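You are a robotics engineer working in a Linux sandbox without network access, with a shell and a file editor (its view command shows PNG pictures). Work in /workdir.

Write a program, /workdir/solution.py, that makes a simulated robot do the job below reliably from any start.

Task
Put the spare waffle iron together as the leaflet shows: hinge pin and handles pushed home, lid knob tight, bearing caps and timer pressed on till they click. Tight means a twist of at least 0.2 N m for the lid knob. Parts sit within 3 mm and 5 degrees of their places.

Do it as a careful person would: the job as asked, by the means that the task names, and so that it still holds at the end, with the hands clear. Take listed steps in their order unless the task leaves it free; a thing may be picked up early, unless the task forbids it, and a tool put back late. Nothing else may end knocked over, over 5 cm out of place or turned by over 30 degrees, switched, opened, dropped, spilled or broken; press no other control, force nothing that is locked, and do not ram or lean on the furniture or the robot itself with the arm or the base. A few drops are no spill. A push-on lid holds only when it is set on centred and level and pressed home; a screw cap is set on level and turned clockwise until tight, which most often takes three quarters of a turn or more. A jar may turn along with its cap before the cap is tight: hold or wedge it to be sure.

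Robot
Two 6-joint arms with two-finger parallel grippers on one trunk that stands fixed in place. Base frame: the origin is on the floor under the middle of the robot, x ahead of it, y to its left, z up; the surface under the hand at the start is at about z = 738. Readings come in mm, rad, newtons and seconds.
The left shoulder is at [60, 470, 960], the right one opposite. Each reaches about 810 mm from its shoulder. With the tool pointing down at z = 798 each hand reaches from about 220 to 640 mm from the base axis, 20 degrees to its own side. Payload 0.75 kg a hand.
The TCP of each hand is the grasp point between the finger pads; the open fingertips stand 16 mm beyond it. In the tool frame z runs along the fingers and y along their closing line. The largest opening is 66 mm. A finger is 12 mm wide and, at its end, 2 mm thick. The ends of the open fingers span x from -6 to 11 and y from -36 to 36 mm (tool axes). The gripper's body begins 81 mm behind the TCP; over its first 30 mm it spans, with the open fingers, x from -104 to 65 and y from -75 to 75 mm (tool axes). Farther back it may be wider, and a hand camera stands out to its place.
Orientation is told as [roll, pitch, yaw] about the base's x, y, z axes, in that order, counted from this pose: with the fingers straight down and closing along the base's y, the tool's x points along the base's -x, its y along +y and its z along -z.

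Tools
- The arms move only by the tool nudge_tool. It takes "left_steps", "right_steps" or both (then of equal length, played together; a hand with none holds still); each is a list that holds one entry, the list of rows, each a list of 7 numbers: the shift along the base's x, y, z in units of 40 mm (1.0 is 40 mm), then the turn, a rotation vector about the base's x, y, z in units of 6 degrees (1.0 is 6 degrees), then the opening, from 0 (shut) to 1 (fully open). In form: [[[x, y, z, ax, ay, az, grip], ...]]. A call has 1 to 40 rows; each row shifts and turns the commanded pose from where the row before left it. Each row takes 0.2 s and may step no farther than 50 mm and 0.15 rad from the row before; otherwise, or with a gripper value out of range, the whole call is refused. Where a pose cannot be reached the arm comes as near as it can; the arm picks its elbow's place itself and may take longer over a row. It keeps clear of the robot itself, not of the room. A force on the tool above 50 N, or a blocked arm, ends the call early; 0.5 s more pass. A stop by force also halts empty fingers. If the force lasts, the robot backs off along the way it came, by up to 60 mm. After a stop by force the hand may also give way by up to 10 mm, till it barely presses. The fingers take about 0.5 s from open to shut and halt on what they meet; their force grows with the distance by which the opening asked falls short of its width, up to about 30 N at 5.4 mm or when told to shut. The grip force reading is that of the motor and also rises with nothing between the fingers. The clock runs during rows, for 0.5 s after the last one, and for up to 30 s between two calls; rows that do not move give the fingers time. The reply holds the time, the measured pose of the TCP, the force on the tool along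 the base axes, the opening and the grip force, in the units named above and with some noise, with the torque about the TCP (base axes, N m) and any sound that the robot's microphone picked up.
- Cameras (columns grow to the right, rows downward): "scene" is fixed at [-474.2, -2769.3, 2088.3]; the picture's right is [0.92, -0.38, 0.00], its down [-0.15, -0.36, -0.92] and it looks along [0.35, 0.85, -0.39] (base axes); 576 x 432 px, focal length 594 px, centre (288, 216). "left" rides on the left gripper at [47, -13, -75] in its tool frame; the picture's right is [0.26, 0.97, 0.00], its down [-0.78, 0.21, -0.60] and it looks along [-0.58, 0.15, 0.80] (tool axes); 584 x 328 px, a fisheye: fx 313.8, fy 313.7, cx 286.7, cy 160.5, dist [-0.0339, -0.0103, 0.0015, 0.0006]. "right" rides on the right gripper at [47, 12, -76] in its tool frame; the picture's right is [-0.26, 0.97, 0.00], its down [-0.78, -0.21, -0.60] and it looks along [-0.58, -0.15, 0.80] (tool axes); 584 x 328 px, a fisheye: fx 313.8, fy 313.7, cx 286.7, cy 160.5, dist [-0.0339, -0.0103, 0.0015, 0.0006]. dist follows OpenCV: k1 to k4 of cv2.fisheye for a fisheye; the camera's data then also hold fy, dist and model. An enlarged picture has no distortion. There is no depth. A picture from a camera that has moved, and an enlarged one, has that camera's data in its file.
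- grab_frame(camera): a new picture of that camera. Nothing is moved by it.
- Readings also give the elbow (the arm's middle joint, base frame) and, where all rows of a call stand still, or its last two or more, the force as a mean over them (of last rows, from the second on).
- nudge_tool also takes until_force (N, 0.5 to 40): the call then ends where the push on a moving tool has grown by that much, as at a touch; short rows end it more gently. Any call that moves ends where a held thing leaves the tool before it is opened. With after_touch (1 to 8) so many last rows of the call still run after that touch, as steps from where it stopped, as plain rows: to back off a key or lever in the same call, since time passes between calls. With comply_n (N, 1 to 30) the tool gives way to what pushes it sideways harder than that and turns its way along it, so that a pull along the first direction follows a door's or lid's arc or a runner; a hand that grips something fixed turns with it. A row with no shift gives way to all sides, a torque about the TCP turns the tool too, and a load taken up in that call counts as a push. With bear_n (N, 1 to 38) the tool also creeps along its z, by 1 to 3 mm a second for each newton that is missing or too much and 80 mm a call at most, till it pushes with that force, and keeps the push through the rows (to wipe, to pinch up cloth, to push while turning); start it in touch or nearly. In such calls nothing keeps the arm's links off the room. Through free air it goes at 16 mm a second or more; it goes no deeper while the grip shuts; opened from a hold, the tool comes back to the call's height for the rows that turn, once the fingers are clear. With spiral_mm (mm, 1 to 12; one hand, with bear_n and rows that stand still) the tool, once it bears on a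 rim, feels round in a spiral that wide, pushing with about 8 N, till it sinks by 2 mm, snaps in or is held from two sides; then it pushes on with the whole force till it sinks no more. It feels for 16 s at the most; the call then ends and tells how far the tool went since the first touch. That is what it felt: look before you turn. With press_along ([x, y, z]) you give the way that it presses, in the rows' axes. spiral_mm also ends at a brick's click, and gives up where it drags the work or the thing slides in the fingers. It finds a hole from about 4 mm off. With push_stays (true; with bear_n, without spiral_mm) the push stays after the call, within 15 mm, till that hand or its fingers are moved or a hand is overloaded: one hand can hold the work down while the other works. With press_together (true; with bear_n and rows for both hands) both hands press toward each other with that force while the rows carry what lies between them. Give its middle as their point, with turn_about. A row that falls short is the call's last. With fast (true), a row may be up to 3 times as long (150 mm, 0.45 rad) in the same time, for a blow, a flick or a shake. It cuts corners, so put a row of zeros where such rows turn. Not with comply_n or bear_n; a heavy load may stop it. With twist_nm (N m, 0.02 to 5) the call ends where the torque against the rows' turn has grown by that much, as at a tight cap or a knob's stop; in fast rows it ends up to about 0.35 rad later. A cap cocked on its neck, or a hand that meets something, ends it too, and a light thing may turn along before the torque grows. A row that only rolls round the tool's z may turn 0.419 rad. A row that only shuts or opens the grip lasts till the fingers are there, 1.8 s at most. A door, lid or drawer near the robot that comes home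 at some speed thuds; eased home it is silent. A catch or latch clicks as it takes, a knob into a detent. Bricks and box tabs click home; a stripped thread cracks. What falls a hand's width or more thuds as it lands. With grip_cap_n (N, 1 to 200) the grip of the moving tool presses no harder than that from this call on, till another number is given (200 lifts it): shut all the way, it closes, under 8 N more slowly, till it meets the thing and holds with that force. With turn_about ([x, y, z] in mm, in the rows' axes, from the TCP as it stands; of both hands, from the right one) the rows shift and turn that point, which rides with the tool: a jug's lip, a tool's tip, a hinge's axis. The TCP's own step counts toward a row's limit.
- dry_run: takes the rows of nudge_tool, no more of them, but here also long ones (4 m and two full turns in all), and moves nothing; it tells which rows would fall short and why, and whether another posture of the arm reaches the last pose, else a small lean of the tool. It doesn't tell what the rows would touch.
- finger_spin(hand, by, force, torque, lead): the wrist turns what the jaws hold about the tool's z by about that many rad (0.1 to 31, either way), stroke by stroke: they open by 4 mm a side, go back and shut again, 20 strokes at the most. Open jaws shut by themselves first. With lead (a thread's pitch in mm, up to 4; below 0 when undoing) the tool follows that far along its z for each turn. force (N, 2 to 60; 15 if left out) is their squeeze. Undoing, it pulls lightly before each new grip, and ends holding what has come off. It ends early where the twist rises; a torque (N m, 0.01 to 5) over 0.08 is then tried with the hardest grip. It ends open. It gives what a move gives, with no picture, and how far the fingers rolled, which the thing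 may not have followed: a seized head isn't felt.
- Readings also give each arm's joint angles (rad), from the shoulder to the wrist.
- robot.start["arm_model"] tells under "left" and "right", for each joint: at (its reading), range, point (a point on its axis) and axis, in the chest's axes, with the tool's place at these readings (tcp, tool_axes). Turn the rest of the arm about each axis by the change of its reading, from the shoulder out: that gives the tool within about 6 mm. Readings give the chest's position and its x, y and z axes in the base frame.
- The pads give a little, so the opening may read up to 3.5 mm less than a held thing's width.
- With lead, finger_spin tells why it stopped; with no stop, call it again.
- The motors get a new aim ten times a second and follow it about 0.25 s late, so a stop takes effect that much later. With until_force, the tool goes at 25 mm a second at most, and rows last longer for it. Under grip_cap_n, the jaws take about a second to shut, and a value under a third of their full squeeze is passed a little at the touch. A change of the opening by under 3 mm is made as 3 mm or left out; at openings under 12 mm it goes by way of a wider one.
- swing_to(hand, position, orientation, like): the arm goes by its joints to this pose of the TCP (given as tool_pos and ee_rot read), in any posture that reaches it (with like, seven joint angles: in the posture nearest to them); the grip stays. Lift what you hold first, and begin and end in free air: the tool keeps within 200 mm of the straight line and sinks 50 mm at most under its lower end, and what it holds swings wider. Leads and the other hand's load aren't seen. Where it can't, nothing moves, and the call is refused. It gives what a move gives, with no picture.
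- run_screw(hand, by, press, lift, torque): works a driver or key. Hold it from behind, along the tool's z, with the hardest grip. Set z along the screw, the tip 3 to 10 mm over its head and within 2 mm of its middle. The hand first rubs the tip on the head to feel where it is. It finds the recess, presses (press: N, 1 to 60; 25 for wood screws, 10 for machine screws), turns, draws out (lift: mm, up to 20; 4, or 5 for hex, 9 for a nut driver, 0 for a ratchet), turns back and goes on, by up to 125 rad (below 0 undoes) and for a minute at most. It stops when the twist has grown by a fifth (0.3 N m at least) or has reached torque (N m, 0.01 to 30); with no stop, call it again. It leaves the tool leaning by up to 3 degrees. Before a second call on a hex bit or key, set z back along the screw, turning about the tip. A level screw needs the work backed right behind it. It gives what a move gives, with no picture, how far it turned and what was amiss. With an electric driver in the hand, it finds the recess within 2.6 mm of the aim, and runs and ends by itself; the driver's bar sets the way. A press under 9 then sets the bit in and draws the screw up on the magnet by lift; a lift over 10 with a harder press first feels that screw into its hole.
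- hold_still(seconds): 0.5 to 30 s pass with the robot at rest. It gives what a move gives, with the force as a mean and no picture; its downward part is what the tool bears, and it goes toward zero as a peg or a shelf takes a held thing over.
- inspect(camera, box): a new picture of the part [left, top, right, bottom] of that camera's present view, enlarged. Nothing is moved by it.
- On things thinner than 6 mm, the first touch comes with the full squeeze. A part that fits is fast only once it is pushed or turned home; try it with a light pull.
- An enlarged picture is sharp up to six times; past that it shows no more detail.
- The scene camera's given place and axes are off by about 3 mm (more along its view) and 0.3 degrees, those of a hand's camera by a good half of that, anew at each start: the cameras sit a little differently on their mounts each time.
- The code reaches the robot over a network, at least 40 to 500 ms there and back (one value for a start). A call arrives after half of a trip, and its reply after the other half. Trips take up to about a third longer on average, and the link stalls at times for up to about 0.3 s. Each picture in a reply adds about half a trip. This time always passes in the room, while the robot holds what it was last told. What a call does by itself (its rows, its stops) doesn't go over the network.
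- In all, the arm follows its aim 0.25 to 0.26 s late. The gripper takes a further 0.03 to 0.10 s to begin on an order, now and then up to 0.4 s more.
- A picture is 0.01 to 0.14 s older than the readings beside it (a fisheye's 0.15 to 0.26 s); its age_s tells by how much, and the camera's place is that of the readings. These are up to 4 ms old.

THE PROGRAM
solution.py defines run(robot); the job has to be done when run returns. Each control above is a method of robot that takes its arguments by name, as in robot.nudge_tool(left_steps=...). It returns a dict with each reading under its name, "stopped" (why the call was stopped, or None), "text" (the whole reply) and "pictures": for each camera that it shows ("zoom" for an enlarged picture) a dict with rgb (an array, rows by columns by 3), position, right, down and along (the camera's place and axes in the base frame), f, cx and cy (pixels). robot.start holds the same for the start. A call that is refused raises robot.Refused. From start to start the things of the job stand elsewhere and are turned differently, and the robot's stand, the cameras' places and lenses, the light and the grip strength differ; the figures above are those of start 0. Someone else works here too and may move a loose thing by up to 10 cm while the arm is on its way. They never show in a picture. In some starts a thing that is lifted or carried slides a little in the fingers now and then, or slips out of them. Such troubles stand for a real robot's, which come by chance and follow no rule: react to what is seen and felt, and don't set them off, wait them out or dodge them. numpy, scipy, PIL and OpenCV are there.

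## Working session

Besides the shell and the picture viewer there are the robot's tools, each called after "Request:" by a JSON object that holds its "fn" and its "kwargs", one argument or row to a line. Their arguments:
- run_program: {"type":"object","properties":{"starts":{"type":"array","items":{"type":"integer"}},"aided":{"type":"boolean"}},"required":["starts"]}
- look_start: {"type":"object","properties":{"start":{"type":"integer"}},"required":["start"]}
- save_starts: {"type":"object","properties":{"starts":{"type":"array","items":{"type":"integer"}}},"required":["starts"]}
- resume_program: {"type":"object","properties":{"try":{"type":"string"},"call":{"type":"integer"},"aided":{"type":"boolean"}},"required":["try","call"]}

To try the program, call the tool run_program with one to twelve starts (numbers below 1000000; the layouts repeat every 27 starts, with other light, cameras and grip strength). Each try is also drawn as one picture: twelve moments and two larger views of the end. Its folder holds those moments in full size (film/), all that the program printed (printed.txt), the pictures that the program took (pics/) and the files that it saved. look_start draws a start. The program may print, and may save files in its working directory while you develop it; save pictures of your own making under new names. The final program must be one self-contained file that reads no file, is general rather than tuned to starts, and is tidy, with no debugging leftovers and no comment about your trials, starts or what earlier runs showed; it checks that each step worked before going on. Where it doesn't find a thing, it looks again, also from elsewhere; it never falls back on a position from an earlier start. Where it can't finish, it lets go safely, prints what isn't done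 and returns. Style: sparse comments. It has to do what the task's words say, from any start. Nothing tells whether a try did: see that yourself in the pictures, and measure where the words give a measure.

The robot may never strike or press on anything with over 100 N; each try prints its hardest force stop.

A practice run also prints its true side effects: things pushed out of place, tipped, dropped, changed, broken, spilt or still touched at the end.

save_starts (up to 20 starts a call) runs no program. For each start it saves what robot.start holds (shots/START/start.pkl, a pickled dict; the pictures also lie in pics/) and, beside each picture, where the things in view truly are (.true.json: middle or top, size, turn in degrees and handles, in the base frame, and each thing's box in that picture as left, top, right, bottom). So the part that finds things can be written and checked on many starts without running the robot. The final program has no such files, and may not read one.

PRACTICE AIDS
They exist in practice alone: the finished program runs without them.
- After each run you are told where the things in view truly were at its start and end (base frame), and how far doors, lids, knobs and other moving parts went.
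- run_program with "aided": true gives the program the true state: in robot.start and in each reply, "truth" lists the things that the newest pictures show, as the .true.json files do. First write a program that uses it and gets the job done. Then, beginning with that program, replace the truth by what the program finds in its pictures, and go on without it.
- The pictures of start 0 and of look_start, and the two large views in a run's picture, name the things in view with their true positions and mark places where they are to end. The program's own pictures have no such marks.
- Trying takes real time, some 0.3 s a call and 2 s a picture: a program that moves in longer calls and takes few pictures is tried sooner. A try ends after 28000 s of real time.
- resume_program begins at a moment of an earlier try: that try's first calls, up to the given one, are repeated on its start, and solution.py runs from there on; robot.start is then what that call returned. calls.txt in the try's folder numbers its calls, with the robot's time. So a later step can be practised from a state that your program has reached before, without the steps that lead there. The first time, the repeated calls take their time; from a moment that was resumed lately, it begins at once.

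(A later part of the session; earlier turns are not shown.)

```bash
cd /workdir && cat src/m_job.py
```

```text
# ---------------------------------------------------------------- the leaflet's steps

ORDER = (PAN, BLOCK, BLOCK, HOUSING, CAP, CAP, HANDLE, EARED, BOSSED, LID, PIN, KNOB, TIMER, HANDLE)
ROLL, TIGHT, TIGHT_AT_LEAST = 2.6, 0.5, 0.36
CAP_PRESSES = presses_on((0, 0, 36.2), EY, 26) + presses_on((0, 0, 36.2), EX, 16)
TIMER_PRESSES = presses_on((0, 0, 19.5), EX, 30)
PIN_PLAY = seen_from(pose(10 * EZ), spread(0.5, 2.0, 0.6, 1.5, 8, 1.0))


class Job(Pair):
    done = 0

    def steps(self):
        frame, housing, lid = self.frame, self.housing, self.lid
        handle = lambda base, z: Seat(HANDLE, base, flat(221, 0, z), 66, -EX, (-37, 0, 10))
        return [(self.fit_pan, Seat(PAN, frame, flat(0, 0, 17.8), 5)),
                *[(self.fit_block, Seat(BLOCK, frame, flat(x, 0, 92), 12)) for x in (-150, 150)],
                (self.fit_housing, Seat(HOUSING, frame, flat(1, 0, 106), 12)),
                *[(self.fit_clip, Seat(CAP, frame, flat(x, 0, 104), 28, short=4)) for x in (-150, 150)],
                (self.fit_handle, handle(housing, 10)),
                (self.fit_eared, Seat(EARED, housing, flat(0, 0, 4), 22, short=7)),
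                (self.fit_bossed, Seat(BOSSED, housing, flat(0, 0, 23), 6)),
                (self.fit_lid, Seat(LID, housing, flat(0, 0, 30), 15, mouth=(-116, 0, -8))),
                (self.fit_pin, Seat(PIN, housing, flat(-116, -13, 30), 60, EY, (0, 45, 10))),
                (self.fit_knob, Seat(KNOB, lid, flat(0, 0, 35), 15.6, short=5)),
                (self.fit_clip, Seat(TIMER, lid, flat(57.75, 0, 36), 11, short=4.3)),
                (self.fit_handle, handle(lid, 12))]

    def plug_in(self, seat, arms, grips=None):
        self.install(seat, arms, lambda arm: self.enter(arm, seat) and self.slide_in(arm, seat), grips)

    def lay_on(self, seat, arms, within):
        def go_in(arm):
            self.advance(arm, lambda: seat.tool(), -EZ, 5.0, 2.0, step=3.0)
            self.true_up(arm, seat, within)
            return seat.out() < 4
        self.install(seat, arms, go_in)

    def insist(self, seat, *limits):
        if not self.sits(seat, *limits):
            seat.part.fitted = False
            raise Trouble(f"the {seat.kind.name} does not sit in its place")

    def fit_pan(self, seat):
        """The pan may come to lie on the fence, so it is measured afresh from above, where all of its rim shows."""
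        self.lay_on(seat, [self.right], 1.2)
        self.look_over(self.right, seat.part)
        seat.part.put(seat.base, seat.local, spread(4, 4, 0.2, 0.1, 0.1, 2))
        view = self.picture(self.right, seat.part.centre(), PAN.field)
        if not (self.measure_work(view, seat.part) and self.measure(view, seat.part)):
            raise self.lose(seat.part)
        seat.part.loosen(spread(0.7, 0.7, 1.5, 0.7, 0.7, 0.3))
        self.review(seat)
        self.insist(seat, 1.5, 2.5 + 0.15 * self.tries, 1.8)

    def fit_block(self, seat):
        self.plug_in(seat, self.arms[::-1])
        self.insist(seat, 2.5)

    def fit_housing(self, seat):
        if not seat.part.fitted:
            self.stage_housing(seat)
            self.bring_by_both(seat, self.left)
            self.release_by_both(seat.part, seat.base, seat.local)
        self.review(seat)
        self.insist(seat, 2.5)

    def fit_clip(self, seat):
        clicks = self.clicks
        self.plug_in(seat, self.arms[::-1])
        self.insist(seat, seat.short + 2.8)
        self.press(self.arms, seat, CAP_PRESSES if seat.kind is CAP else TIMER_PRESSES, 38.0)
        if self.clicks == clicks:
            self.review(seat)
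            self.insist(seat, 4, 2.5, 5)
            if not (self.tries and self.holds_fast(seat)):
                raise Trouble(f"the {seat.kind.name} has not clicked")

    def push_home(self, seat, face):
        for _ in range(2):
            if seat.out() > 1.0:
                self.poke(self.right, seat, face)
        if not self.sits(seat, 1.8, 4, 45):
            raise Trouble(f"the {seat.kind.name} is not home")

    def fit_handle(self, seat):
        go_in = lambda arm: self.enter(arm, seat) and (self.slide_in(arm, seat, 2) or seat.out() < 25)
        self.install(seat, [self.right], go_in, [g for g in every_grip(HANDLE) if g.T[0, 0] > 0])
        self.push_home(seat, vec(37, 0, 12))

    def fit_eared(self, seat):
        """Both hands bring the grid into the housing; then the right one sways its ears into the notches."""
        part, arm = seat.part, self.right
        if not part.fitted:
            self.stage_eared(seat)
            self.bring_by_both(seat, arm)
            self.leave(self.left)
            try:
                self.sway_in(arm, seat)
            finally:
                self.release_by_both(part, seat.base, seat.local)
        self.review(seat)
        self.insist(seat, 2.0, 2.8, 1.8)

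    def sway_in(self, arm, seat):
        part, held = seat.part, inv(seat.part.local)
        ear = apply(held, PAD)
        arm.borne /= 2
        for k in range(4):
            self.advance(arm, lambda: seat.pose() @ held, -EZ, 4.0, 2.0, step=3.0)
            self.study(arm, seat, 1.5)
            self.report(seat)
            if seat.holds(1.8, 4, 1.8):
                return self.true_up(arm, seat, 1.3)
            self.play(arm, [seat.pose(-1) @ pose(ear + 2.5 * np.sin(a / 3) * EX, rz((1.5 + k) * DEG * np.sin(a)))
                            @ pose(-ear) @ held for a in np.arange(1, 37) * np.pi / 6], -2 * EZ)

    def reach_across(self, arm, seat):
        """The arm cannot raise the grid so far out: it lifts it near the shoulder, then goes only outward and down."""
        part, bearing = seat.part, lambda v: np.arctan2(v[1], v[0])
        grips = [Grip(26 * EZ, -u, rot(u * lean * DEG) @ -EZ, 22, abs(lean - 30 + 3 * self.tries) / 15, play=10)
                 for u in around(15) for lean in (20, 30, 40, 50)]
        self.rest(self.other(arm))
        self.take(arm, part, self.handiest([arm], part, grips)[1])
        outward = unit((seat.pose()[:3, 3] - shoulder(arm.hand)) * (1, 1, 0))
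        seat.local = seat.local @ flat(0, 0, 0, bearing(outward) - bearing(seat.tool()[:3, 2]))

        def at(short, out, tip):
            edge, tipped = seat.pose(6)[:3, 3] - 87 * outward, rot(tip * np.cross(outward, EZ))
            return pose(edge + out * EZ - short * outward, tipped) @ shifted(seat.tool(), -edge)

        down = lambda tip: shifted(at(2, 0, tip), apply(at(2, 0, 0), PAD) - apply(at(2, 0, tip), PAD))
        bent = lambda T: arm.joints(T) is not None and arm.joints(T)[2] > 0.8
        tip = next((a for a in np.arange(0, 31, 2) * DEG if bent(at(14, 45, a)) and bent(down(a))), None)
        near = next((T for T in (at(short, 65, 0) for short in range(14, 300, 10))
                     if bent(T) and arm.effort(arm.joints(T), arm.borne) < EASE - 0.3), None)
        if tip is None or near is None:
            raise Trouble(f"the {arm.hand} hand does not reach")
        self.travel(arm, near)
        self.glide(arm, at(14, 45, tip), 12)
        arm.touching = seat.base
        try:
            self.watch(self.other(arm), seat.spot())
            self.study(arm, seat, 1.0)
        finally:
            self.glide(arm, at(4, 8, tip), 4)
            self.advance(arm, lambda: at(3, 0, tip), -EZ, 3.0, step=3.0)
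            self.advance(arm, lambda: down(tip), unit((down(tip) - at(2, 9, tip))[:3, 3]), 6.0, 2.0, step=3.0)
            self.release(arm, seat)

    def nudge(self, arm, seat, within):
        """Slides a part that lies loose on its seat to the middle of it."""
        part = seat.part
        _, grip = self.handiest([arm], part, every_grip(part.kind))
        self.reach_for(arm, part, grip)
        self.grasp(arm, part, grip)
        part.fitted, arm.borne, arm.borne_at = False, part.kind.weight, PAD
        try:
            self.watch(self.other(arm), seat.spot())
            self.true_up(arm, seat, within)
        finally:
            self.release(arm, seat)

    def fit_bossed(self, seat):
        if seat.part.parent is self.table and seat.part.centre()[1] > 0:
            self.reach_across(self.left, seat)
        else:
            self.lay_on(seat, [self.right], 1.0)
        for within in (1.0, 1.6):
            if not seat.holds(1.8, within, 2.5):
                self.nudge(self.right, seat, 0.9)
        self.insist(seat, 1.8, 2.5, 2.5)

    def fit_lid(self, seat):
        """The lid goes over the grid's stud first, then its knuckle is swayed in between the lugs."""
        x, y = apply(inv(self.housing.pose()), self.of_kind(BOSSED)[0].pose()[:3, 3])[:2]
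        stud = Seat(LID, self.housing, flat(x, y, 30, y / 116), 25, mouth=seat.mouth, short=19, over=55)
        stud.part = self.lid

        def go_in(arm):
            if not self.enter(arm, stud):
                return False
            self.play(arm, [stud.pose(19 - k / 4) @ flat(0, 0, 0, 2.5 * DEG * np.sin(k * np.pi / 4))
                            @ inv(self.lid.local) for k in range(1, 37)])
            self.study(arm, seat, 2.0)
            self.report(seat)
            if apply(inv(seat.pose()) @ self.lid.pose(), (-116, 0, 0))[2] > 15:
                return False
            self.advance(arm, lambda: seat.tool(), -EZ, 6.0, 2.0, step=3.0)
            self.true_up(arm, seat, 0.9, (48, 0, 0))
            return seat.out() < 3
        self.install(stud, [self.right], go_in, [g for g in every_grip(LID) if g.T[0, 0] > 0])
        self.report(seat)
        self.insist(seat, 2.0, 4.0, 3)

    def fit_pin(self, seat):
        self.plug_in(seat, [self.right], [g for g in every_grip(PIN) if g.T[1, 0] < 0])
        self.push_home(seat, vec(0, -45, 10))

    def pin_roll(self, seat):
        """The pin rolls freely in its bore; measures how far its square head is from level."""
        pin = seat.part
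        self.look_over(self.right, pin)
        self.unsettle()
        view = self.picture(self.right, pin.centre(), PIN.field)
        self.measure_work(view, pin)

        def try_roll(angle):
            pin.put(seat.base, seat.local @ pose(10 * EZ, ry(angle)) @ pose(-10 * EZ), PIN_PLAY)
            return self.expect(view, pin).best(self.belief.dice).worth()

        try_roll(max(np.arange(-40, 41, 10) * DEG, key=try_roll))
        self.review(seat)
        return wrap(rotvec((inv(seat.pose()) @ pin.pose())[:3, :3])[1], np.pi / 2)

    def level_pin(self, seat):
        """Two fingertips lay the head level; a head that stands on edge is first stroked down at one side."""
        for _ in range(6):
            roll = self.pin_roll(seat)
            if abs(roll) > 2.5 * DEG:
                seat.part.put(seat.base, seat.local, spread(0.3, 0.3, 0.3, 0.3, 0.3, 0.3))
                self.press([self.right], seat, presses_on((0, -28, 20), EX, 6) if abs(roll) < 25 * DEG
                           else presses_on((np.sign(roll) * 3.8, -34, 6), EX, 30), 2.0)
            elif seat.out() > 1.3:
                self.poke(self.right, seat, vec(0, -45, 10))
            else:
                return
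        raise Trouble("the hinge pin does not lie home and level")

    def roll(self, arm, q, start, end, step=0.14, **how):
        """Turns the wrist alone; the other joints stay at q."""
        angles = np.linspace(start, end, int(abs(end - start) / step) + 2)[1:]
        return self.send({arm: arm.rows([np.r_[q[:5], a] for a in angles]) + arm.still(2)}, **how)

    def stroke(self, arm, seat, sense):
        """Grips the knob and turns it once as far as the wrist goes; True if it has become tight."""
        self.set_grip(arm, 44)
        self.roll(arm, arm.q, arm.q[5], -sense * ROLL)
        axis = lambda: apply(seat.pose(), (0, 0, 14)) + seat.aside()
        self.settle(arm, lambda: pose(axis() + PAD[2] * EZ, rz(yaw_of(arm.pose() @ pose(R=DOWN))) @ DOWN), 0.7, 3)
        q = arm.q
        self.set_grip(arm, 0)
        if arm.width < 22:
            raise Trouble("the fingers missed the lid knob")
        if self.roll(arm, q, q[5], sense * ROLL, **({"twist_nm": 0.25} if sense > 0 else {})):
            return False
        twists = [0.0]
        for aim in np.arange(arm.q[5], min(arm.q[5] + 0.8, ROLL + 0.35), 3 * DEG):
            self.roll(arm, q, aim, aim + 3 * DEG, 0.03)
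            twists.append(abs(self.reply[arm.hand + "_moment"][2]))
            if min(twists[-2:]) > TIGHT:
                break
        self.roll(arm, q, arm.q[5], arm.q[5])
        return np.mean(twists[-3:]) > TIGHT_AT_LEAST

    def turn_knob(self, seat, senses):
        """Makes strokes till the knob is tight; False if they run out first."""
        arm, knob, tight = self.right, seat.part, False
        _, grip = self.handiest([arm], knob, spin_grips())
        self.reach_for(arm, knob, grip)
        self.watch(self.left, knob.centre())
        for sense in senses:
            tight = self.stroke(arm, seat, sense)
            self.unsettle(0.5)
            knob.loosen(spread(0.5, 0.5, 1.5, 1, 1, 0.1))
            for view in self.pictures([self.left], knob.centre(), 200):
                self.measure_work(view)
            self.report(seat)
            if tight:
                break
        self.draw_back(arm, 46)
        self.review(seat)
        return tight

    def fit_knob(self, seat):
        if not seat.part.fitted:
            stud = apply(inv(self.lid.pose()), self.of_kind(BOSSED)[0].pose()[:3, 3])
            seat.local = flat(*np.clip(stud[:2], -0.8, 0.8), 35)
            self.plug_in(seat, [self.right], spin_grips())
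            self.insist(seat, 9)
        if not self.turn_knob(seat, [1] * 9):
            raise Trouble("the lid knob does not get tight")
        if not seat.holds(2.0):
            self.turn_knob(seat, [-1] * 3)
            raise Trouble("the lid knob binds before it is down")

    def centre_lid(self, seat, handle):
        """The lid can swing a little on its pin; its handle is brought over the middle of the frame."""
        arm, lid, stem = self.right, self.lid, vec(165, 0, 22)
        astray = lambda: apply(inv(self.frame.pose()), handle.centre())[1]
        for within in (1.0, 1.2, 1.5, 2.0, 2.5):
            _, grip = self.handiest([arm], lid, grips_at(stem, EY, 14.2, play=9))
            self.make_way(arm, lid.pose() @ grip.T @ pose(-55 * EZ))
            self.unsettle()
            for view in self.pictures(self.arms[::-1], apply(lid.pose(), stem), 300):
                self.measure_work(view)
            self.report(seat)
            if abs(astray()) < within:
                return
            square = lid.local @ flat(-60, 0, 0, -astray() / 281) @ flat(60, 0, 0)
            self.reach_for(arm, lid, grip)
            self.set_grip(arm, 0)
            aside = apply(inv(self.housing.pose() @ square @ grip.T) @ arm.pose(), PAD)[1] * arm.pose()[:3, 1]
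            goal = shifted(arm.pose(), -aside)
            self.advance(arm, lambda: goal, -unit(aside), 3.0, near=0.2, step=1.5)
            self.relax(arm)
            lid.put(self.housing, square, spread(0.7, 1.0, 0.3, 0.2, 0.2, 0.5))
            self.draw_back(arm, grip.opening)
        if not self.sits(seat, 2.0, 2.5, 1.5):
            raise Trouble("the lid does not lie square on the housing")

    def free_hands(self):
        for arm in self.arms:
            part = arm.held
            if part is not None and not arm.has_hold():
                arm.held, arm.borne = None, 0.0
                part.put(self.table, self.laid_like(part, UPRIGHT), np.zeros((6, 6)))
                self.lose(part)
                self.dropped.append(part.kind)
            if arm.held is None and arm.touching is not None:
                self.relax(arm)
                self.draw_back(arm, arm.width + 16)
        for arm in self.arms:
            if arm.held is not None:
                self.put_back(arm)
            arm.grip = 1.0

    def attempt(self, action, most):
        for self.tries in range(most):
            try:
                if self.tries:
                    self.free_hands()
                if self.tries and self.frame.fitted:
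                    self.find_work()
                if self.lost:
                    self.survey()
                return action()
            except Exception as trouble:
                self.troubled(trouble)
                if self.tries == most - 1 or isinstance(trouble, Missing):
                    raise
                print(f"Trying again: {trouble}.")

    def troubled(self, trouble):
        pass

    def do_step(self, step, seat):
        if seat.part is None or not seat.part.fitted:
            hand = min(SIDE, key=lambda hand: outreach(hand, seat.pose()))
            loose = [p for p in self.of_kind(seat.kind) if not p.fitted]
            seat.part = min(loose, key=lambda p: outreach(hand, p.pose()))
        part = seat.part
        if self.tries and part.kind in (PAN, BOSSED, LID) and part.parent is self.table:
            self.clear_spot(self.way_in(part))
        if self.tries in (2, 4) and part.kind in LARGE and part.parent is self.table and min(
                outreach(hand, part.pose()) for hand in SIDE) > 700:
            self.draw_nearer(part)
        if self.tries in (2, 4) and part.kind in SMALL and part.parent is self.table:
            self.find_anew(part)
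        try:
            step(seat)
        except Trouble:
            arm = part.parent
            if arm in self.arms and not arm.has_hold() and np.linalg.norm((seat.pose() - part.pose())[:2, 3]) < (
                    25 if seat.local_way[2] else seat.depth - 10):
                self.release(arm, seat)
            raise

    def recheck(self, step, seat):
        """Does a step again if its part has worked loose since."""
        if seat.part.fitted:
            self.look_over(min(self.arms, key=lambda arm: outreach(arm.hand, seat.pose())), seat.part)
            seat.part.loosen(spread(*0.3 + 1.5 * np.abs(seat.local_way), 1, 1, 1))
            self.review(seat)
        if not (seat.part.fitted and seat.holds(1.3, 3, 4)):
            self.do_step(step, seat)

    def recheck_pin(self, seat):
        if not seat.part.fitted:
            self.do_step(self.fit_pin, seat)
        self.level_pin(seat)

    def assemble(self, steps):
        self.frame.fitted = True
        for step, seat in steps:
            self.attempt(lambda: self.do_step(step, seat), 6)
            self.done += 1

    def check_over(self, steps):
        for step, seat in steps:
            if seat.kind is HANDLE or self.pops and seat.kind in (CAP, TIMER):
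                self.attempt(lambda: self.recheck(step, seat), 3)
        last = {seat.kind: seat for _, seat in steps}
        self.attempt(lambda: self.centre_lid(last[LID], last[HANDLE].part), 3)
        self.attempt(lambda: self.recheck_pin(last[PIN]), 2)

    def work(self):
        for arm in self.arms:
            self.rest(arm)
        for arm in self.arms[::-1]:
            self.calibrate_mount(arm)
            self.get_bearings(arm)
            self.rest(arm)
        self.survey()
        self.plan_table()
        self.attempt(self.prepare, 8)
        steps = self.steps()
        self.assemble(steps)
        self.check_over(steps)

    def stand_back(self):
        for action in (self.free_hands, self.free_hands, lambda: self.rest(self.left), lambda: self.rest(self.right)):
            try:
                action()
            except Exception as trouble:
                print(f"While clearing the hands: {trouble}.")


def run(robot):
    job = Job(robot)
    try:
        job.work()
        print("The waffle iron is assembled.")
    except Exception as trouble:
        print(f"Stopped: {trouble}. Not done: {', '.join(k.name for k in ORDER[job.done:]) or 'the last check'}.")
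    finally:
        job.stand_back()
```

```bash
cd /workdir && cat src/j_hands.py
```

```text
# ---------------------------------------------------------------- taking hold and putting down

PAD, TIP = vec(3, 0, 9), vec(3.4, 0, 16)


class Grip:
    """A pose of the tool in a part's axes; slant: the part turns so far as the fingers shut."""

    def __init__(self, point, closing, approach, width, cost, play=8.0, slant=0.0, sway=1.0):
        R = np.array([np.cross(closing, approach), closing, approach]).T
        self.shut = pose(point - R @ PAD, R)
        self.T = pose(point - rz(slant) @ R @ PAD, rz(slant) @ R)
        self.width, self.cost, self.slant, self.sway = width, cost, slant, sway
        self.opening, self.gap = min(66.0, width + 2 * play), 0.0 if play else 3.0


def grips_at(point, closing, width, cost=0.0, lean=50, **how):
    closing = unit(closing)
    return [Grip(vec(*point), k * closing, rot(closing * a) @ (-EX if closing[2] else -EZ), width, cost, **how)
            for a in np.arange(-lean, min(lean + 1, 180), 10) * DEG for k in BOTH]


def pokes_at(point, way):
    """Poses in which the shut fingers meet an upright face with the corner of their tips."""
    found = []
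    for lean in (20, 30, 40, 50):
        for k in BOTH:
            closing, approach = k * np.cross(way, EZ), np.sin(lean * DEG) * way - np.cos(lean * DEG) * EZ
            R = np.array([np.cross(closing, approach), closing, approach]).T
            corner = TIP + 5 * np.sign(R[:, 0] @ way) * EX
            found.append(Grip(point + R @ (PAD - corner), closing, approach, 0, abs(lean - 40) / 40, play=0))
    return found


def presses_on(point, closing, opening, lean=20):
    """Poses in which the tips of the parted fingers stand on a level face."""
    return [Grip(vec(*point) + g.T[:3, :3] @ (PAD - TIP), g.T[:3, 1], g.T[:3, 2], opening, 2 * (1 + g.T[2, 2]), play=0)
            for g in grips_at(point, closing, opening, lean=lean)]


def every_grip(kind):
    if kind is PAN:
        return [g for k in BOTH for g in grips_at((0, k * 88.5, 20), EY, 3, sway=3)] + [
            g for k in BOTH for y in (0, 25, -25) for g in grips_at((k * 99, y, 11.5), EX, 2, 0.3 + abs(y) / 80, sway=3)]
    if kind is HOUSING:
        return [g for u in around(15) if u[0] > 0.6 and abs(u[1]) > 0.3
                for g in grips_at(92.2 * u + 15 * EZ, u, 5.5, 0.5 * abs(u[1]), 20, sway=4)]
    if kind is EARED:
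        return [g for k in BOTH for g in grips_at((0, 106 * k, 15), EX, 28, lean=30, sway=2)] + [
            g for u in around(10) if abs(u[0]) > 0.3
            for g in grips_at(84 * u + 26 * EZ, u, 6, 1.6 - abs(u[1]), 40, play=6, sway=2)]
    if kind is BOSSED:
        return [g for u in around(15)[:12] for g in grips_at((0, 0, 26), u, 22, play=10)]
    if kind is LID:
        return grips_at((48, 0, 43), EY, 22.6, lean=30)
    if kind is BLOCK:
        return grips_at((0, 0, 27), EY, 38, lean=180) + grips_at((0, 0, 23), EX, 24, 0.25, 180)
    if kind is CAP:
        return grips_at((0, 0, 22), EY, 49, lean=180, play=7) + grips_at((0, 0, 33), EX, 31, 0.8, 180)
    if kind is PIN:
        return grips_at((0, -32, 11), EX, 20, lean=180)
    if kind is KNOB:
        return [g for u in around(30)[:6] for g in grips_at((0, 0, 14), u, 30, lean=180)]
    if kind is TIMER:
        return grips_at((0, 0, 13), EY, 36, lean=180) + grips_at((0, 0, 13), EX, 48, 0.3, 180, play=7)
    return grips_at((10, 0, 11), EY, 24, lean=180)


def spin_grips():
    """Grips on the knob that put its axis on that of the wrist."""
    return [Grip(12.5 * EZ + 2.6 * np.cross(u, -EZ), u, -EZ, 30, 0) for u in around(30)]


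def table_grips(kind):
    """Grips to shift a part by: a block clings less to pads on its sides, and a far long part can be met askew."""
    if kind is BLOCK:
        return grips_at((0, 0, 27), EY, 38, 1.2, 180) + grips_at((0, 0, 23), EX, 24, lean=180)
    point, closing, width = ((0, 0, 11), EY, 24) if kind is HANDLE else ((0, -30, 11), EX, 20)
    return every_grip(kind) + [
        g for slant in (-35, -20, 20, 35) if kind in (HANDLE, PIN)
        for g in grips_at(point, closing, width, 0.5 + abs(slant) / 40, play=21, slant=slant * DEG, sway=4)]


def turning_grips(kind):
    """Grips that also get at a part on its side or on its head."""
    more = {HANDLE: grips_at((10, 0, 10), EZ, 20, lean=180),
            TIMER: grips_at((0, 0, 8), EY, 36, 0.2, 180) + grips_at((0, 0, 8), EX, 48, 0.4, 180, play=7),
            KNOB: [g for u in around(30)[:6] for g in grips_at((0, 0, 9.5), u, 30, 0.2, 180)]}
    return every_grip(kind) + more.get(kind, [])


class Hands(Finder):
    def stance(self, arm, T, weight=0.0):
        """How awkward a pose of the tool is; infinite if it is out of reach."""
        q = arm.joints(T) if T[2, 2] < -0.1 else None
        if q is None:
            return np.inf
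        return (0.7 * np.arccos(max(-1.0, min(1.0, -T[2, 2]))) + 0.2 * abs(q[3]) + 0.08 * abs(q[5])
                + 1.5 * max(0, 0.95 - q[2]) + 2 * max(0, 0.55 - q[4])
                + 0.6 * max(0, arm.effort(q, weight) - STRAIN))

    def worst_stance(self, arm, poses, weight=0.0):
        """The worst stance on a way; infinite also if the wrist would have to turn past its stop."""
        worst = max(self.stance(arm, T, weight) for T in poses)
        if worst < np.inf and np.any(np.abs(np.diff([arm.joints(T)[5] for T in poses])) > 2.5):
            return np.inf
        return worst

    def choose(self, arms, part, grips, places, way=45 * EZ):
        """The handiest (cost, arm, grip, place) to bring a part to one of the (cost, pose) places, or None."""
        rooms, best = {}, (np.inf,)

        def free(arm, grip, at, *without):
            if (arm, without) not in rooms:
                rooms[arm, without] = Room(self, arm, False, without)
            return (arm.joints(at @ pose(-55 * EZ)) is not None
                    and rooms[arm, without].clearance(arm.joints(at), grip.opening) > 1.0)

        picks = [(g.cost + self.stance(arm, part.pose() @ g.T, part.kind.weight), arm, g) for arm in arms for g in grips]
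        for first, arm, grip in sorted(picks, key=lambda p: p[0]):
            if first >= best[0] or not free(arm, grip, part.pose() @ grip.T):
                continue
            ends = []
            for extra, place in places:
                if first + extra < best[0]:
                    T = place @ grip.shut
                    cost = first + extra + max(self.stance(arm, B, part.kind.weight) for B in (T, shifted(T, way)))
                    if cost < np.inf and arm.effort(arm.joints(T), part.kind.weight) < STRENGTH:
                        ends.append((cost, place))
            for cost, place in sorted(ends, key=lambda e: e[0])[:6]:
                if cost < best[0] and free(arm, grip, place @ grip.shut, part):
                    best = cost, arm, grip, place
        return best if len(best) > 1 else None

    def handiest(self, arms, part, grips, poses=()):
        """The best (arm, grip) for a part that is to pass through the given poses."""
        rooms = {arm: Room(self, arm, partner=False) for arm in arms}
        rated = [(g.cost + self.worst_stance(arm, [T @ g.T for T in (part.pose(), *poses)]), arm, g)
                 for arm in arms for g in grips]
        for cost, arm, grip in sorted(rated, key=lambda r: r[0]):
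            T = part.pose() @ grip.T
            if cost < np.inf and arm.joints(T @ pose(-55 * EZ)) is not None:
                if rooms[arm].clearance(arm.joints(T @ pose(-grip.gap * EZ)), grip.opening) > 0.5:
                    return arm, grip
        raise Trouble(f"no hand gets at the {part.kind.name}")

    def make_way(self, arm, T):
        """Brings the tool to T, with the other arm out of the way if need be."""
        try:
            if Room(self, arm).from_partner(arm.joints(T)) < 18:
                raise Trouble("the other hand is there")
            self.travel(arm, T)
        except Trouble:
            if arm.held and not arm.has_hold():
                raise
            self.rest(self.other(arm))
            self.travel(arm, T)

    def sight(self, arm, part):
        """Measures a part that lies before the hand, and what is around it; returns how far it has moved."""
        view, was = self.picture(arm), part.pose()
        if part.fitted:
            self.unsettle()
            self.measure_work(view)
        else:
            loosen = lambda much: part.loosen(lying(part.local, 2.5 * much, 2.5 * much))
            loosen(1)
            if not self.search(view, [part], loosen):
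                raise self.lose(part)
            self.measure_all(view, part)
        return gap(was, part.pose())[0]

    def reach_for(self, arm, part, grip):
        at = lambda back: part.pose() @ grip.T @ pose(-back * EZ)
        self.make_way(arm, at(55))
        if self.sight(arm, part) > 18:
            raise Trouble(f"the {part.kind.name} has moved")
        arm.grip = grip.opening / 66
        self.glide(arm, at(30), 6)
        self.settle(arm, lambda: at(26), 1.5, 3)
        self.glide(arm, at(5), 6)
        arm.touching = part
        self.advance(arm, lambda: at(0), at(0)[:3, 2], 4.0, near=1.0)

    def grasp(self, arm, part, grip):
        self.set_grip(arm, 0)
        arm.hold, arm.slipped = grip, False
        if not arm.has_hold() or arm.width > grip.width + 4:
            self.draw_back(arm, grip.opening)
            raise Trouble(f"the fingers missed the {part.kind.name}")
        off = inv(part.pose() @ grip.T @ pose(PAD)) @ arm.pose() @ pose(PAD)
        off = pose(off[:3, 3] * (1, 0, 1), ry(rotvec(off[:3, :3])[1]))
        part.put(arm, pose(PAD) @ inv(grip.shut @ pose(PAD) @ off), np.zeros((6, 6)))
        arm.held = part
        self.doubt_hold(arm, grip.sway)

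    def doubt_hold(self, arm, much):
        part = arm.held
        part.loosen(seen_from(inv(part.local) @ pose(PAD), spread(0.8, 0.25, 0.8, 0.8, 1.5, 0.6) * much ** 2))

    def laid_like(self, part, local):
        """Where a part lies on the table, given that it rests on the same face as at local."""
        lies = inv(self.table.pose()) @ part.pose()
        return pose((*lies[:2, 3], local[2, 3]), rz(yaw_of(lies @ inv(local))) @ local[:3, :3])

    def overhang(self, P):
        """How far points lie beyond where the table is known to be."""
        P = apply(inv(self.axes), P)[:, :2]
        return np.maximum(self.low - P, P - self.high).max()

    def slide_nearer(self, arm, ease):
        """Slides the held part over the table to where the shoulder lifts it with ease."""
        T, things, weight = arm.pose(), Room(self, arm).things, arm.held.kind.weight
        load = apply(T, self.load_of(arm))
        P, over = np.vstack([load, apply(T, hand_points(arm.width))]), max(20, self.overhang(load))
        apart, inward = min(12, nearest(things, P, 20).min() - 1), unit((shoulder(arm.hand) - T[:3, 3]) * (1, 1, 0))
        found = [(max(arm.effort(arm.q, weight), ease), 0 * EZ)]
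        for angle in np.arange(-60, 61, 15) * DEG:
            for far in range(10, 200, 10):
                shift = far * rz(angle) @ inward
                q = arm.joints(shifted(T, shift), min(0.15, far / 300))
                if q is None or nearest(things, P + shift, 20).min() < apart or self.overhang(load + shift) > over:
                    break
                found.append((max(arm.effort(q, weight), ease) + far / 500, shift))
        shift = min(found, key=lambda f: f[0])[1]
        if any(shift):
            self.glide(arm, shifted(T, shift), 5)
        if arm.effort(arm.q, weight) > STRENGTH + 0.04 * self.tries ** 2:
            local, name = self.laid_like(arm.held, arm.held.rested), arm.held.kind.name
            self.let_go(arm, self.table, local, lying(local, 3, 3))
            raise Trouble(f"the {name} is too far out to be lifted")

    def lift(self, arm, height=30):
        part, ease = arm.held, EASE - 0.4 * min(self.tries, 3)
        if part.pose()[2, 3] < self.table.pose()[2, 3] + 8 and arm.effort(arm.q, part.kind.weight) > ease:
            self.slide_nearer(arm, ease)
        if gap(self.table.pose() @ part.rested, part.pose())[0] < 130:
            part.rested = self.laid_like(part, part.rested)
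        arm.borne, arm.borne_at, arm.touching = part.kind.weight, apply(part.local, part.kind.centre), None
        self.glide(arm, self.raised(arm, arm.pose(), height), 6)

    def measure_held(self, view, arm):
        if not arm.has_hold():
            raise Trouble(f"the {arm.held.kind.name} slipped out")
        return self.search(view, [arm.held], lambda much: self.doubt_hold(arm, much))

    def take(self, arm, part, grip):
        self.reach_for(arm, part, grip)
        if part.parent is self.table:
            part.rested = part.local
        self.grasp(arm, part, grip)
        self.lift(arm)
        self.doubt_hold(arm, grip.sway)
        self.measure_held(self.picture(arm), arm)

    def advance(self, arm, goal, way, most, firm=0.0, near=0.5, step=4.0):
        """Moves along way till goal() is near and holds against firm newtons, or pushing with most is in vain.

        Returns how far off the goal still is.
        """
        off = lambda: goal()[:3, 3] - arm.pose()[:3, 3]
        force, was, trim, clicks, soft = 0.0, 0.0, np.zeros(3), self.clicks, arm.softness(way)
        for _ in range(45):
            before = off() @ way
            if before < near and (was >= firm or before < -4):
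                break
            lead = np.clip(before + 0.3, 0.5, 2.0 if force > 1.5 else step)
            path = self.line(arm, arm.pose(), shifted(goal(), (lead - before) * way + trim), 2.0)
            if path is None:
                break
            path += [path[-1]] * int(abs(force - was) / 3)
            push = np.outer(np.linspace(was, force, len(path) + 1)[1:], way)
            if not self.send({arm: arm.rows(path, push) + arm.still(1)}):
                was = 0.0
                break
            was, gain = force, before - off() @ way
            self.advanced(arm, goal, way, force)
            aside = off() - (off() @ way) * way
            trim = 0.85 * trim + 0.6 * unit(aside) * max(0, np.linalg.norm(aside) - 0.4)
            trim *= min(1, 2.5 / (np.linalg.norm(trim) + 1e-9))
            stalled = gain < 0.35 * lead
            if self.clicks > clicks or stalled and force >= most:
                break
            if stalled or off() @ way < near:
                force = min(most, force + min(2.0, 2.5 / soft) + 0.35 * force)
            else:
                force = max(0, force - max(0, gain - lead) / soft)
        arm.pushing, arm.eased = was * way, arm.joints(shifted(goal(), -(off() @ way) * way), 0.0)
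        return off() @ way

    def advanced(self, arm, goal, way, force):
        pass

    def relax(self, *arms):
        """Stops pushing, and stays where the tool is."""
        count = 1 + int(max(np.linalg.norm(arm.pushing) for arm in arms) / 4)
        fading, plans = np.linspace(1, 0, count + 1)[1:], {}
        for arm in arms:
            arm.side[1:3] = 0
            arm.last = arm.q if arm.eased is None else (arm.q + arm.eased) / 2
            plans[arm] = arm.rows([arm.last] * count, np.outer(fading, arm.pushing)) + arm.still(1)
            arm.pushing = np.zeros(3)
        self.send(plans)

    def let_go(self, arm, base, local, cov):
        part = arm.held
        arm.borne = 0.0
        self.relax(arm)
        part.put(base, local, cov)
        arm.held = None
        self.draw_back(arm, arm.hold.opening)

    def draw_back(self, arm, opening):
        self.set_grip(arm, opening)
        self.glide(arm, arm.pose() @ pose(-30 * EZ), 5)
        arm.touching, arm.grip = None, 1.0
        self.glide(arm, arm.pose() @ pose(-25 * EZ), 8)

    def set_down(self, arm, local):
        """Puts the held part on the table and measures where it lies."""
        part = arm.held
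        at = lambda up: shifted(self.table.pose() @ local, up * EZ) @ inv(part.local)
        self.make_way(arm, at(30))
        self.doubt_hold(arm, 1.5)
        self.measure_held(self.picture(arm), arm)
        self.glide(arm, at(8), 6)
        arm.touching = self.table
        above = self.advance(arm, lambda: at(0), -EZ, 6.0, 2.0)
        if above > 14 + 2 * self.tries:
            raise Trouble(f"something is in the way of the {part.kind.name}")
        if above < -4 and self.advance(arm, lambda: at(-16), -EZ, 2.0) < 1:
            self.low, self.high = self.low + 25, self.high - 25
            raise Trouble(f"there is no table under the {part.kind.name}")
        local, held = self.laid_like(part, local), part.local
        self.let_go(arm, self.table, local, lying(local, 2.0, 2.0))
        try:
            self.sight(arm, part)
        except Trouble:
            self.shed(arm, part, held)
            raise

    def shed(self, arm, part, held):
        """Strips off a part that has come along on a finger, by setting it down again and moving on past it."""
        view, opened = self.picture(arm), (arm.width - arm.hold.width) / 2 * EY
        fit = max((Fit(view, part.shape, inv(arm.eye.local) @ shifted(held, k * opened), spread(2, 2, 2, 3, 3, 3))
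                   .best(self.belief.dice) for k in BOTH), key=Fit.worth)
        if fit.worth() > 0.55:
            T = shifted(arm.pose(), (part.pose() - arm.eye.pose() @ fit.C)[:3, 3])
            self.glide(arm, shifted(T, 6 * EZ), 6)
            arm.touching = self.table
            self.advance(arm, lambda: shifted(T, -14 * EZ), -EZ, 6.0)
            self.relax(arm)
            self.draw_back(arm, 66)
```

```bash
cd /workdir && grep -n "TROUBLE c941" -B14 -A28 runs/058_start63/out.txt | cut -c1-200; sed -n '948,956p' runs/058_start54/calls.txt | cut -c1-200;  sed -n '935,943p' runs/058_start63/calls.txt | cut -c1-200
```

```text
1059-    v940 l bearing cap   ok  m0.77 n 71 s 3.0 d(0.3 -1.1 -0.2 | -0.0 0.1 0.2) err [9.54 6.79 2.01] 0.5
1060-    v940 l drip pan      ok  m0.86 n 29 s 3.0 d(0.1 0.0 0.1 | -0.2 -0.2 0.0) err [11.28  5.91  1.05] 1.4
1061-    v940 l eared grid    ok  m0.69 n 35 s 3.4 d(0.3 -0.7 0.2 | -0.3 0.1 0.6) err [10.53  7.19  1.56] 1.6
1062-    v940 l bossed grid   ok  m0.65 n 21 s10.4 d(0.6 -1.2 0.5 | 0.6 0.2 -0.1) err [8.82 6.87 2.91] 0.0
1063-    v940 l bearing cap   BAD m0.23 n 22 s 1.5 d(0.1 0.4 -0.1 | -0.1 0.1 -0.0) err [11.38  5.82  1.85] 1.0
1064-    v940 l lid           BAD m0.48 n234 s25.5 d(-1.0 -4.7 -15.2 | 1.1 -2.5 0.3) err [  4.62 135.6   13.1 ] 9.6
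1065-    v940 l lid           BAD m0.51 n232 s16.4 d(-0.8 -3.4 -18.0 | 0.9 -1.5 0.7) err [  4.62 135.6   13.1 ] 9.6
1066-    v940 l lid           ok  m0.52 n238 s 4.4 d(1.1 -5.0 -18.3 | -0.3 -2.7 -1.6) err [ -0.39 134.87  -5.15] 8.0
1067-    v941 r bossed grid   ok  m0.81 n 61 s 9.7 d(2.2 1.0 -0.7 | -0.3 0.2 0.0) err [9.66 6.07 2.43] -0.0
1068-    v941 r housing       ok  m0.77 n 52 s 2.8 d(-0.6 -0.7 0.2 | -0.1 0.1 0.1) err [11.14  5.91  1.99] 0.7
1069-    v941 r bearing cap   ok  m0.85 n 29 s 0.9 d(0.1 -0.3 0.0 | -0.0 -0.1 -0.1) err [9.33 6.66 2.14] 0.4
1070-    v941 r eared grid    ok  m0.86 n 21 s 2.6 d(0.7 0.1 0.0 | -0.2 0.1 -0.5) err [10.6   6.2   1.44] 1.0
1071-    v941 r lid           BAD m0.49 n 77 s17.8 d(1.5 1.9 -1.8 | 0.1 -0.5 -1.0) err [ -0.29 134.72  -5.24] 8.0
1072-   REPORT c941 lid vs seat (-1.6 -6.2 -18.2 | -0.2 -2.8 -1.7) truth [333.0, -301.0, 896.0] z[861.0, 932.0] yaw -103.0 tilt 3
1073:TROUBLE c941 Trouble('the lid slipped out') | <lambda> do_step fit_lid install line_up make_way travel send send
1074-    v943 r lid           BAD m0.41 n229 s17.4 d(6.1 2.9 -2.2 | 0.5 0.6 0.3) err [ -0.29 134.72  -5.24] 8.0
1075-    v943 r frame         ok  m0.51 n177 s 1.9 d(0.2 -0.2 0.0 | 0.0 -0.1 0.2) err [10.39  5.77  1.74] 0.9
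1076-    v943 r drip pan      ok  m0.57 n151 s18.0 d(1.3 -1.7 0.2 | -0.3 0.7 -0.8) err [10.37  5.14  0.96] 1.0
1077-    v943 r housing       ok  m0.44 n113 s 1.6 d(-0.6 0.2 -0.1 | -0.1 -0.0 -0.0) err [10.69  5.66  1.99] 0.7
1078-    v943 r handle        ok  m0.44 n 51 s 3.7 d(0.9 -0.3 0.1 | -0.1 -0.1 0.0) err [12.65  5.59  2.13] 1.4
1079-    v943 r bossed grid   ok  m0.76 n 42 s 0.3 d(0.1 0.0 -0.0 | 0.0 0.1 0.0) err [9.22 5.4  2.45] -0.0
1080-    v943 r bearing cap   ok  m0.54 n 42 s 4.7 d(0.1 0.7 -0.1 | -0.3 0.1 0.1) err [9.49 5.96 2.11] 0.5
1081-    v943 r bearing cap   BAD m0.09 n 35 s 5.1 d(-0.9 -0.2 0.0 | 0.1 -0.1 0.2) err [11.15  5.05  1.76] 0.9
1082-    v943 r eared grid    ok  m0.74 n 38 s 4.8 d(-0.2 0.5 -0.1 | -0.2 0.0 -0.3) err [10.54  5.86  1.53] 0.6
1083-    v944 l housing       ok  m0.61 n143 s10.4 d(-0.5 0.0 -0.5 | -0.7 -0.1 -0.0) err [10.79  6.09  1.91] 0.6
1084-    v944 l frame         ok  m0.62 n111 s 6.6 d(-0.8 0.0 0.1 | -0.1 -0.1 0.3) err [10.49  6.42  1.72] 0.9
1085-    v944 l bearing cap   ok  m0.74 n 80 s 0.7 d(0.4 -0.1 -0.0 | -0.0 0.1 -0.1) err [9.16 6.8  2.09] 0.6
1086-    v944 l bossed grid   ok  m0.65 n 47 s 2.8 d(0.0 -0.6 -0.0 | 0.4 -0.0 -0.1) err [9.29 6.07 2.39] 0.0
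1087-    v944 l eared grid    ok  m0.69 n 38 s 1.3 d(0.2 -0.5 0.1 | -0.0 0.0 0.1) err [10.16  6.41  1.51] 0.8
1088-    v944 l bearing cap   BAD m0.23 n 31 s 4.9 d(0.0 0.7 -0.2 | -0.1 0.3 0.2) err [11.61  6.03  1.79] 1.1
1089-    v944 l drip pan      ok  m0.80 n 30 s 3.4 d(0.1 0.2 0.0 | -0.2 -0.2 0.2) err [10.52  5.84  1.  ] 1.2
1090-    v944 l lid           ok  m0.52 n235 s 1.1 d(0.1 0.7 -0.6 | 0.1 0.2 0.2) err [ -0.08 134.81  -5.57] 8.2
1091-    v945 r frame         ok  m0.49 n177 s 3.4 d(0.3 -0.1 0.0 | 0.0 -0.0 -0.0) err [10.23  6.22  1.75] 0.8
1092-    v945 r drip pan      ok  m0.56 n154 s18.1 d(0.9 -1.5 -0.1 | -0.5 0.6 -0.3) err [10.21  5.74  0.92] 1.0
1093-    v945 r housing       ok  m0.45 n115 s 0.4 d(-0.0 0.1 -0.0 | -0.1 -0.0 0.0) err [10.64  6.01  1.96] 0.7
1094-    v945 r handle        ok  m0.44 n 51 s 1.9 d(0.3 -0.4 -0.1 | -0.1 -0.1 0.2) err [12.82  6.    2.09] 1.7
1095-    v945 r bearing cap   ok  m0.58 n 43 s 2.5 d(0.0 0.4 0.0 | -0.1 -0.0 0.1) err [9.21 6.7  2.04] 0.7
1096-    v945 r bossed grid   ok  m0.76 n 42 s 0.2 d(0.2 0.0 -0.0 | 0.0 -0.0 0.0) err [9.19 5.92 2.34] 0.0
1097-    v945 r bearing cap   BAD m0.06 n 35 s 3.2 d(-0.5 0.3 -0.1 | -0.1 -0.2 0.1) err [11.45  5.96  1.8 ] 1.1
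1098-    v945 r eared grid    ok  m0.72 n 38 s 3.3 d(-0.1 0.4 0.0 | -0.1 0.1 -0.1) err [10.23  6.33  1.52] 0.7
1099-    v945 r lid           BAD m0.31 n231 s 8.7 d(1.7 1.1 -1.5 | -0.0 -0.3 -0.1) err [ -0.1  134.72  -5.59] 8.1
1100-   REPORT c945 lid vs seat (-2.2 -5.5 -18.5 | 0.1 -2.6 -1.5) truth [333.0, -301.0, 896.0] z[861.0, 932.0] yaw -103.0 tilt 3
1101-   REPORT c945 lid vs seat (-1.4 -5.6 -18.5 | 0.1 -2.6 -1.6) truth [333.0, -301.0, 896.0] z[861.0, 932.0] yaw -103.0 tilt 3
948 1912.1 s nudge_tool
949 1913.7 s nudge_tool
950 1915.1 s nudge_tool
951 1916.9 s nudge_tool
952 1919.3 s nudge_tool
953 1919.6 s grab_frame
954 1925.2 s nudge_tool
955 1926.3 s swing_to
956 1932.1 s nudge_tool
935 1743.8 s swing_to
936 1744.8 s nudge_tool
937 1746.5 s nudge_tool
938 1748.8 s nudge_tool
939 1750.6 s nudge_tool
940 1750.8 s grab_frame
941 1752.1 s grab_frame
942 1756.0 s nudge_tool
943 1756.2 s grab_frame
```

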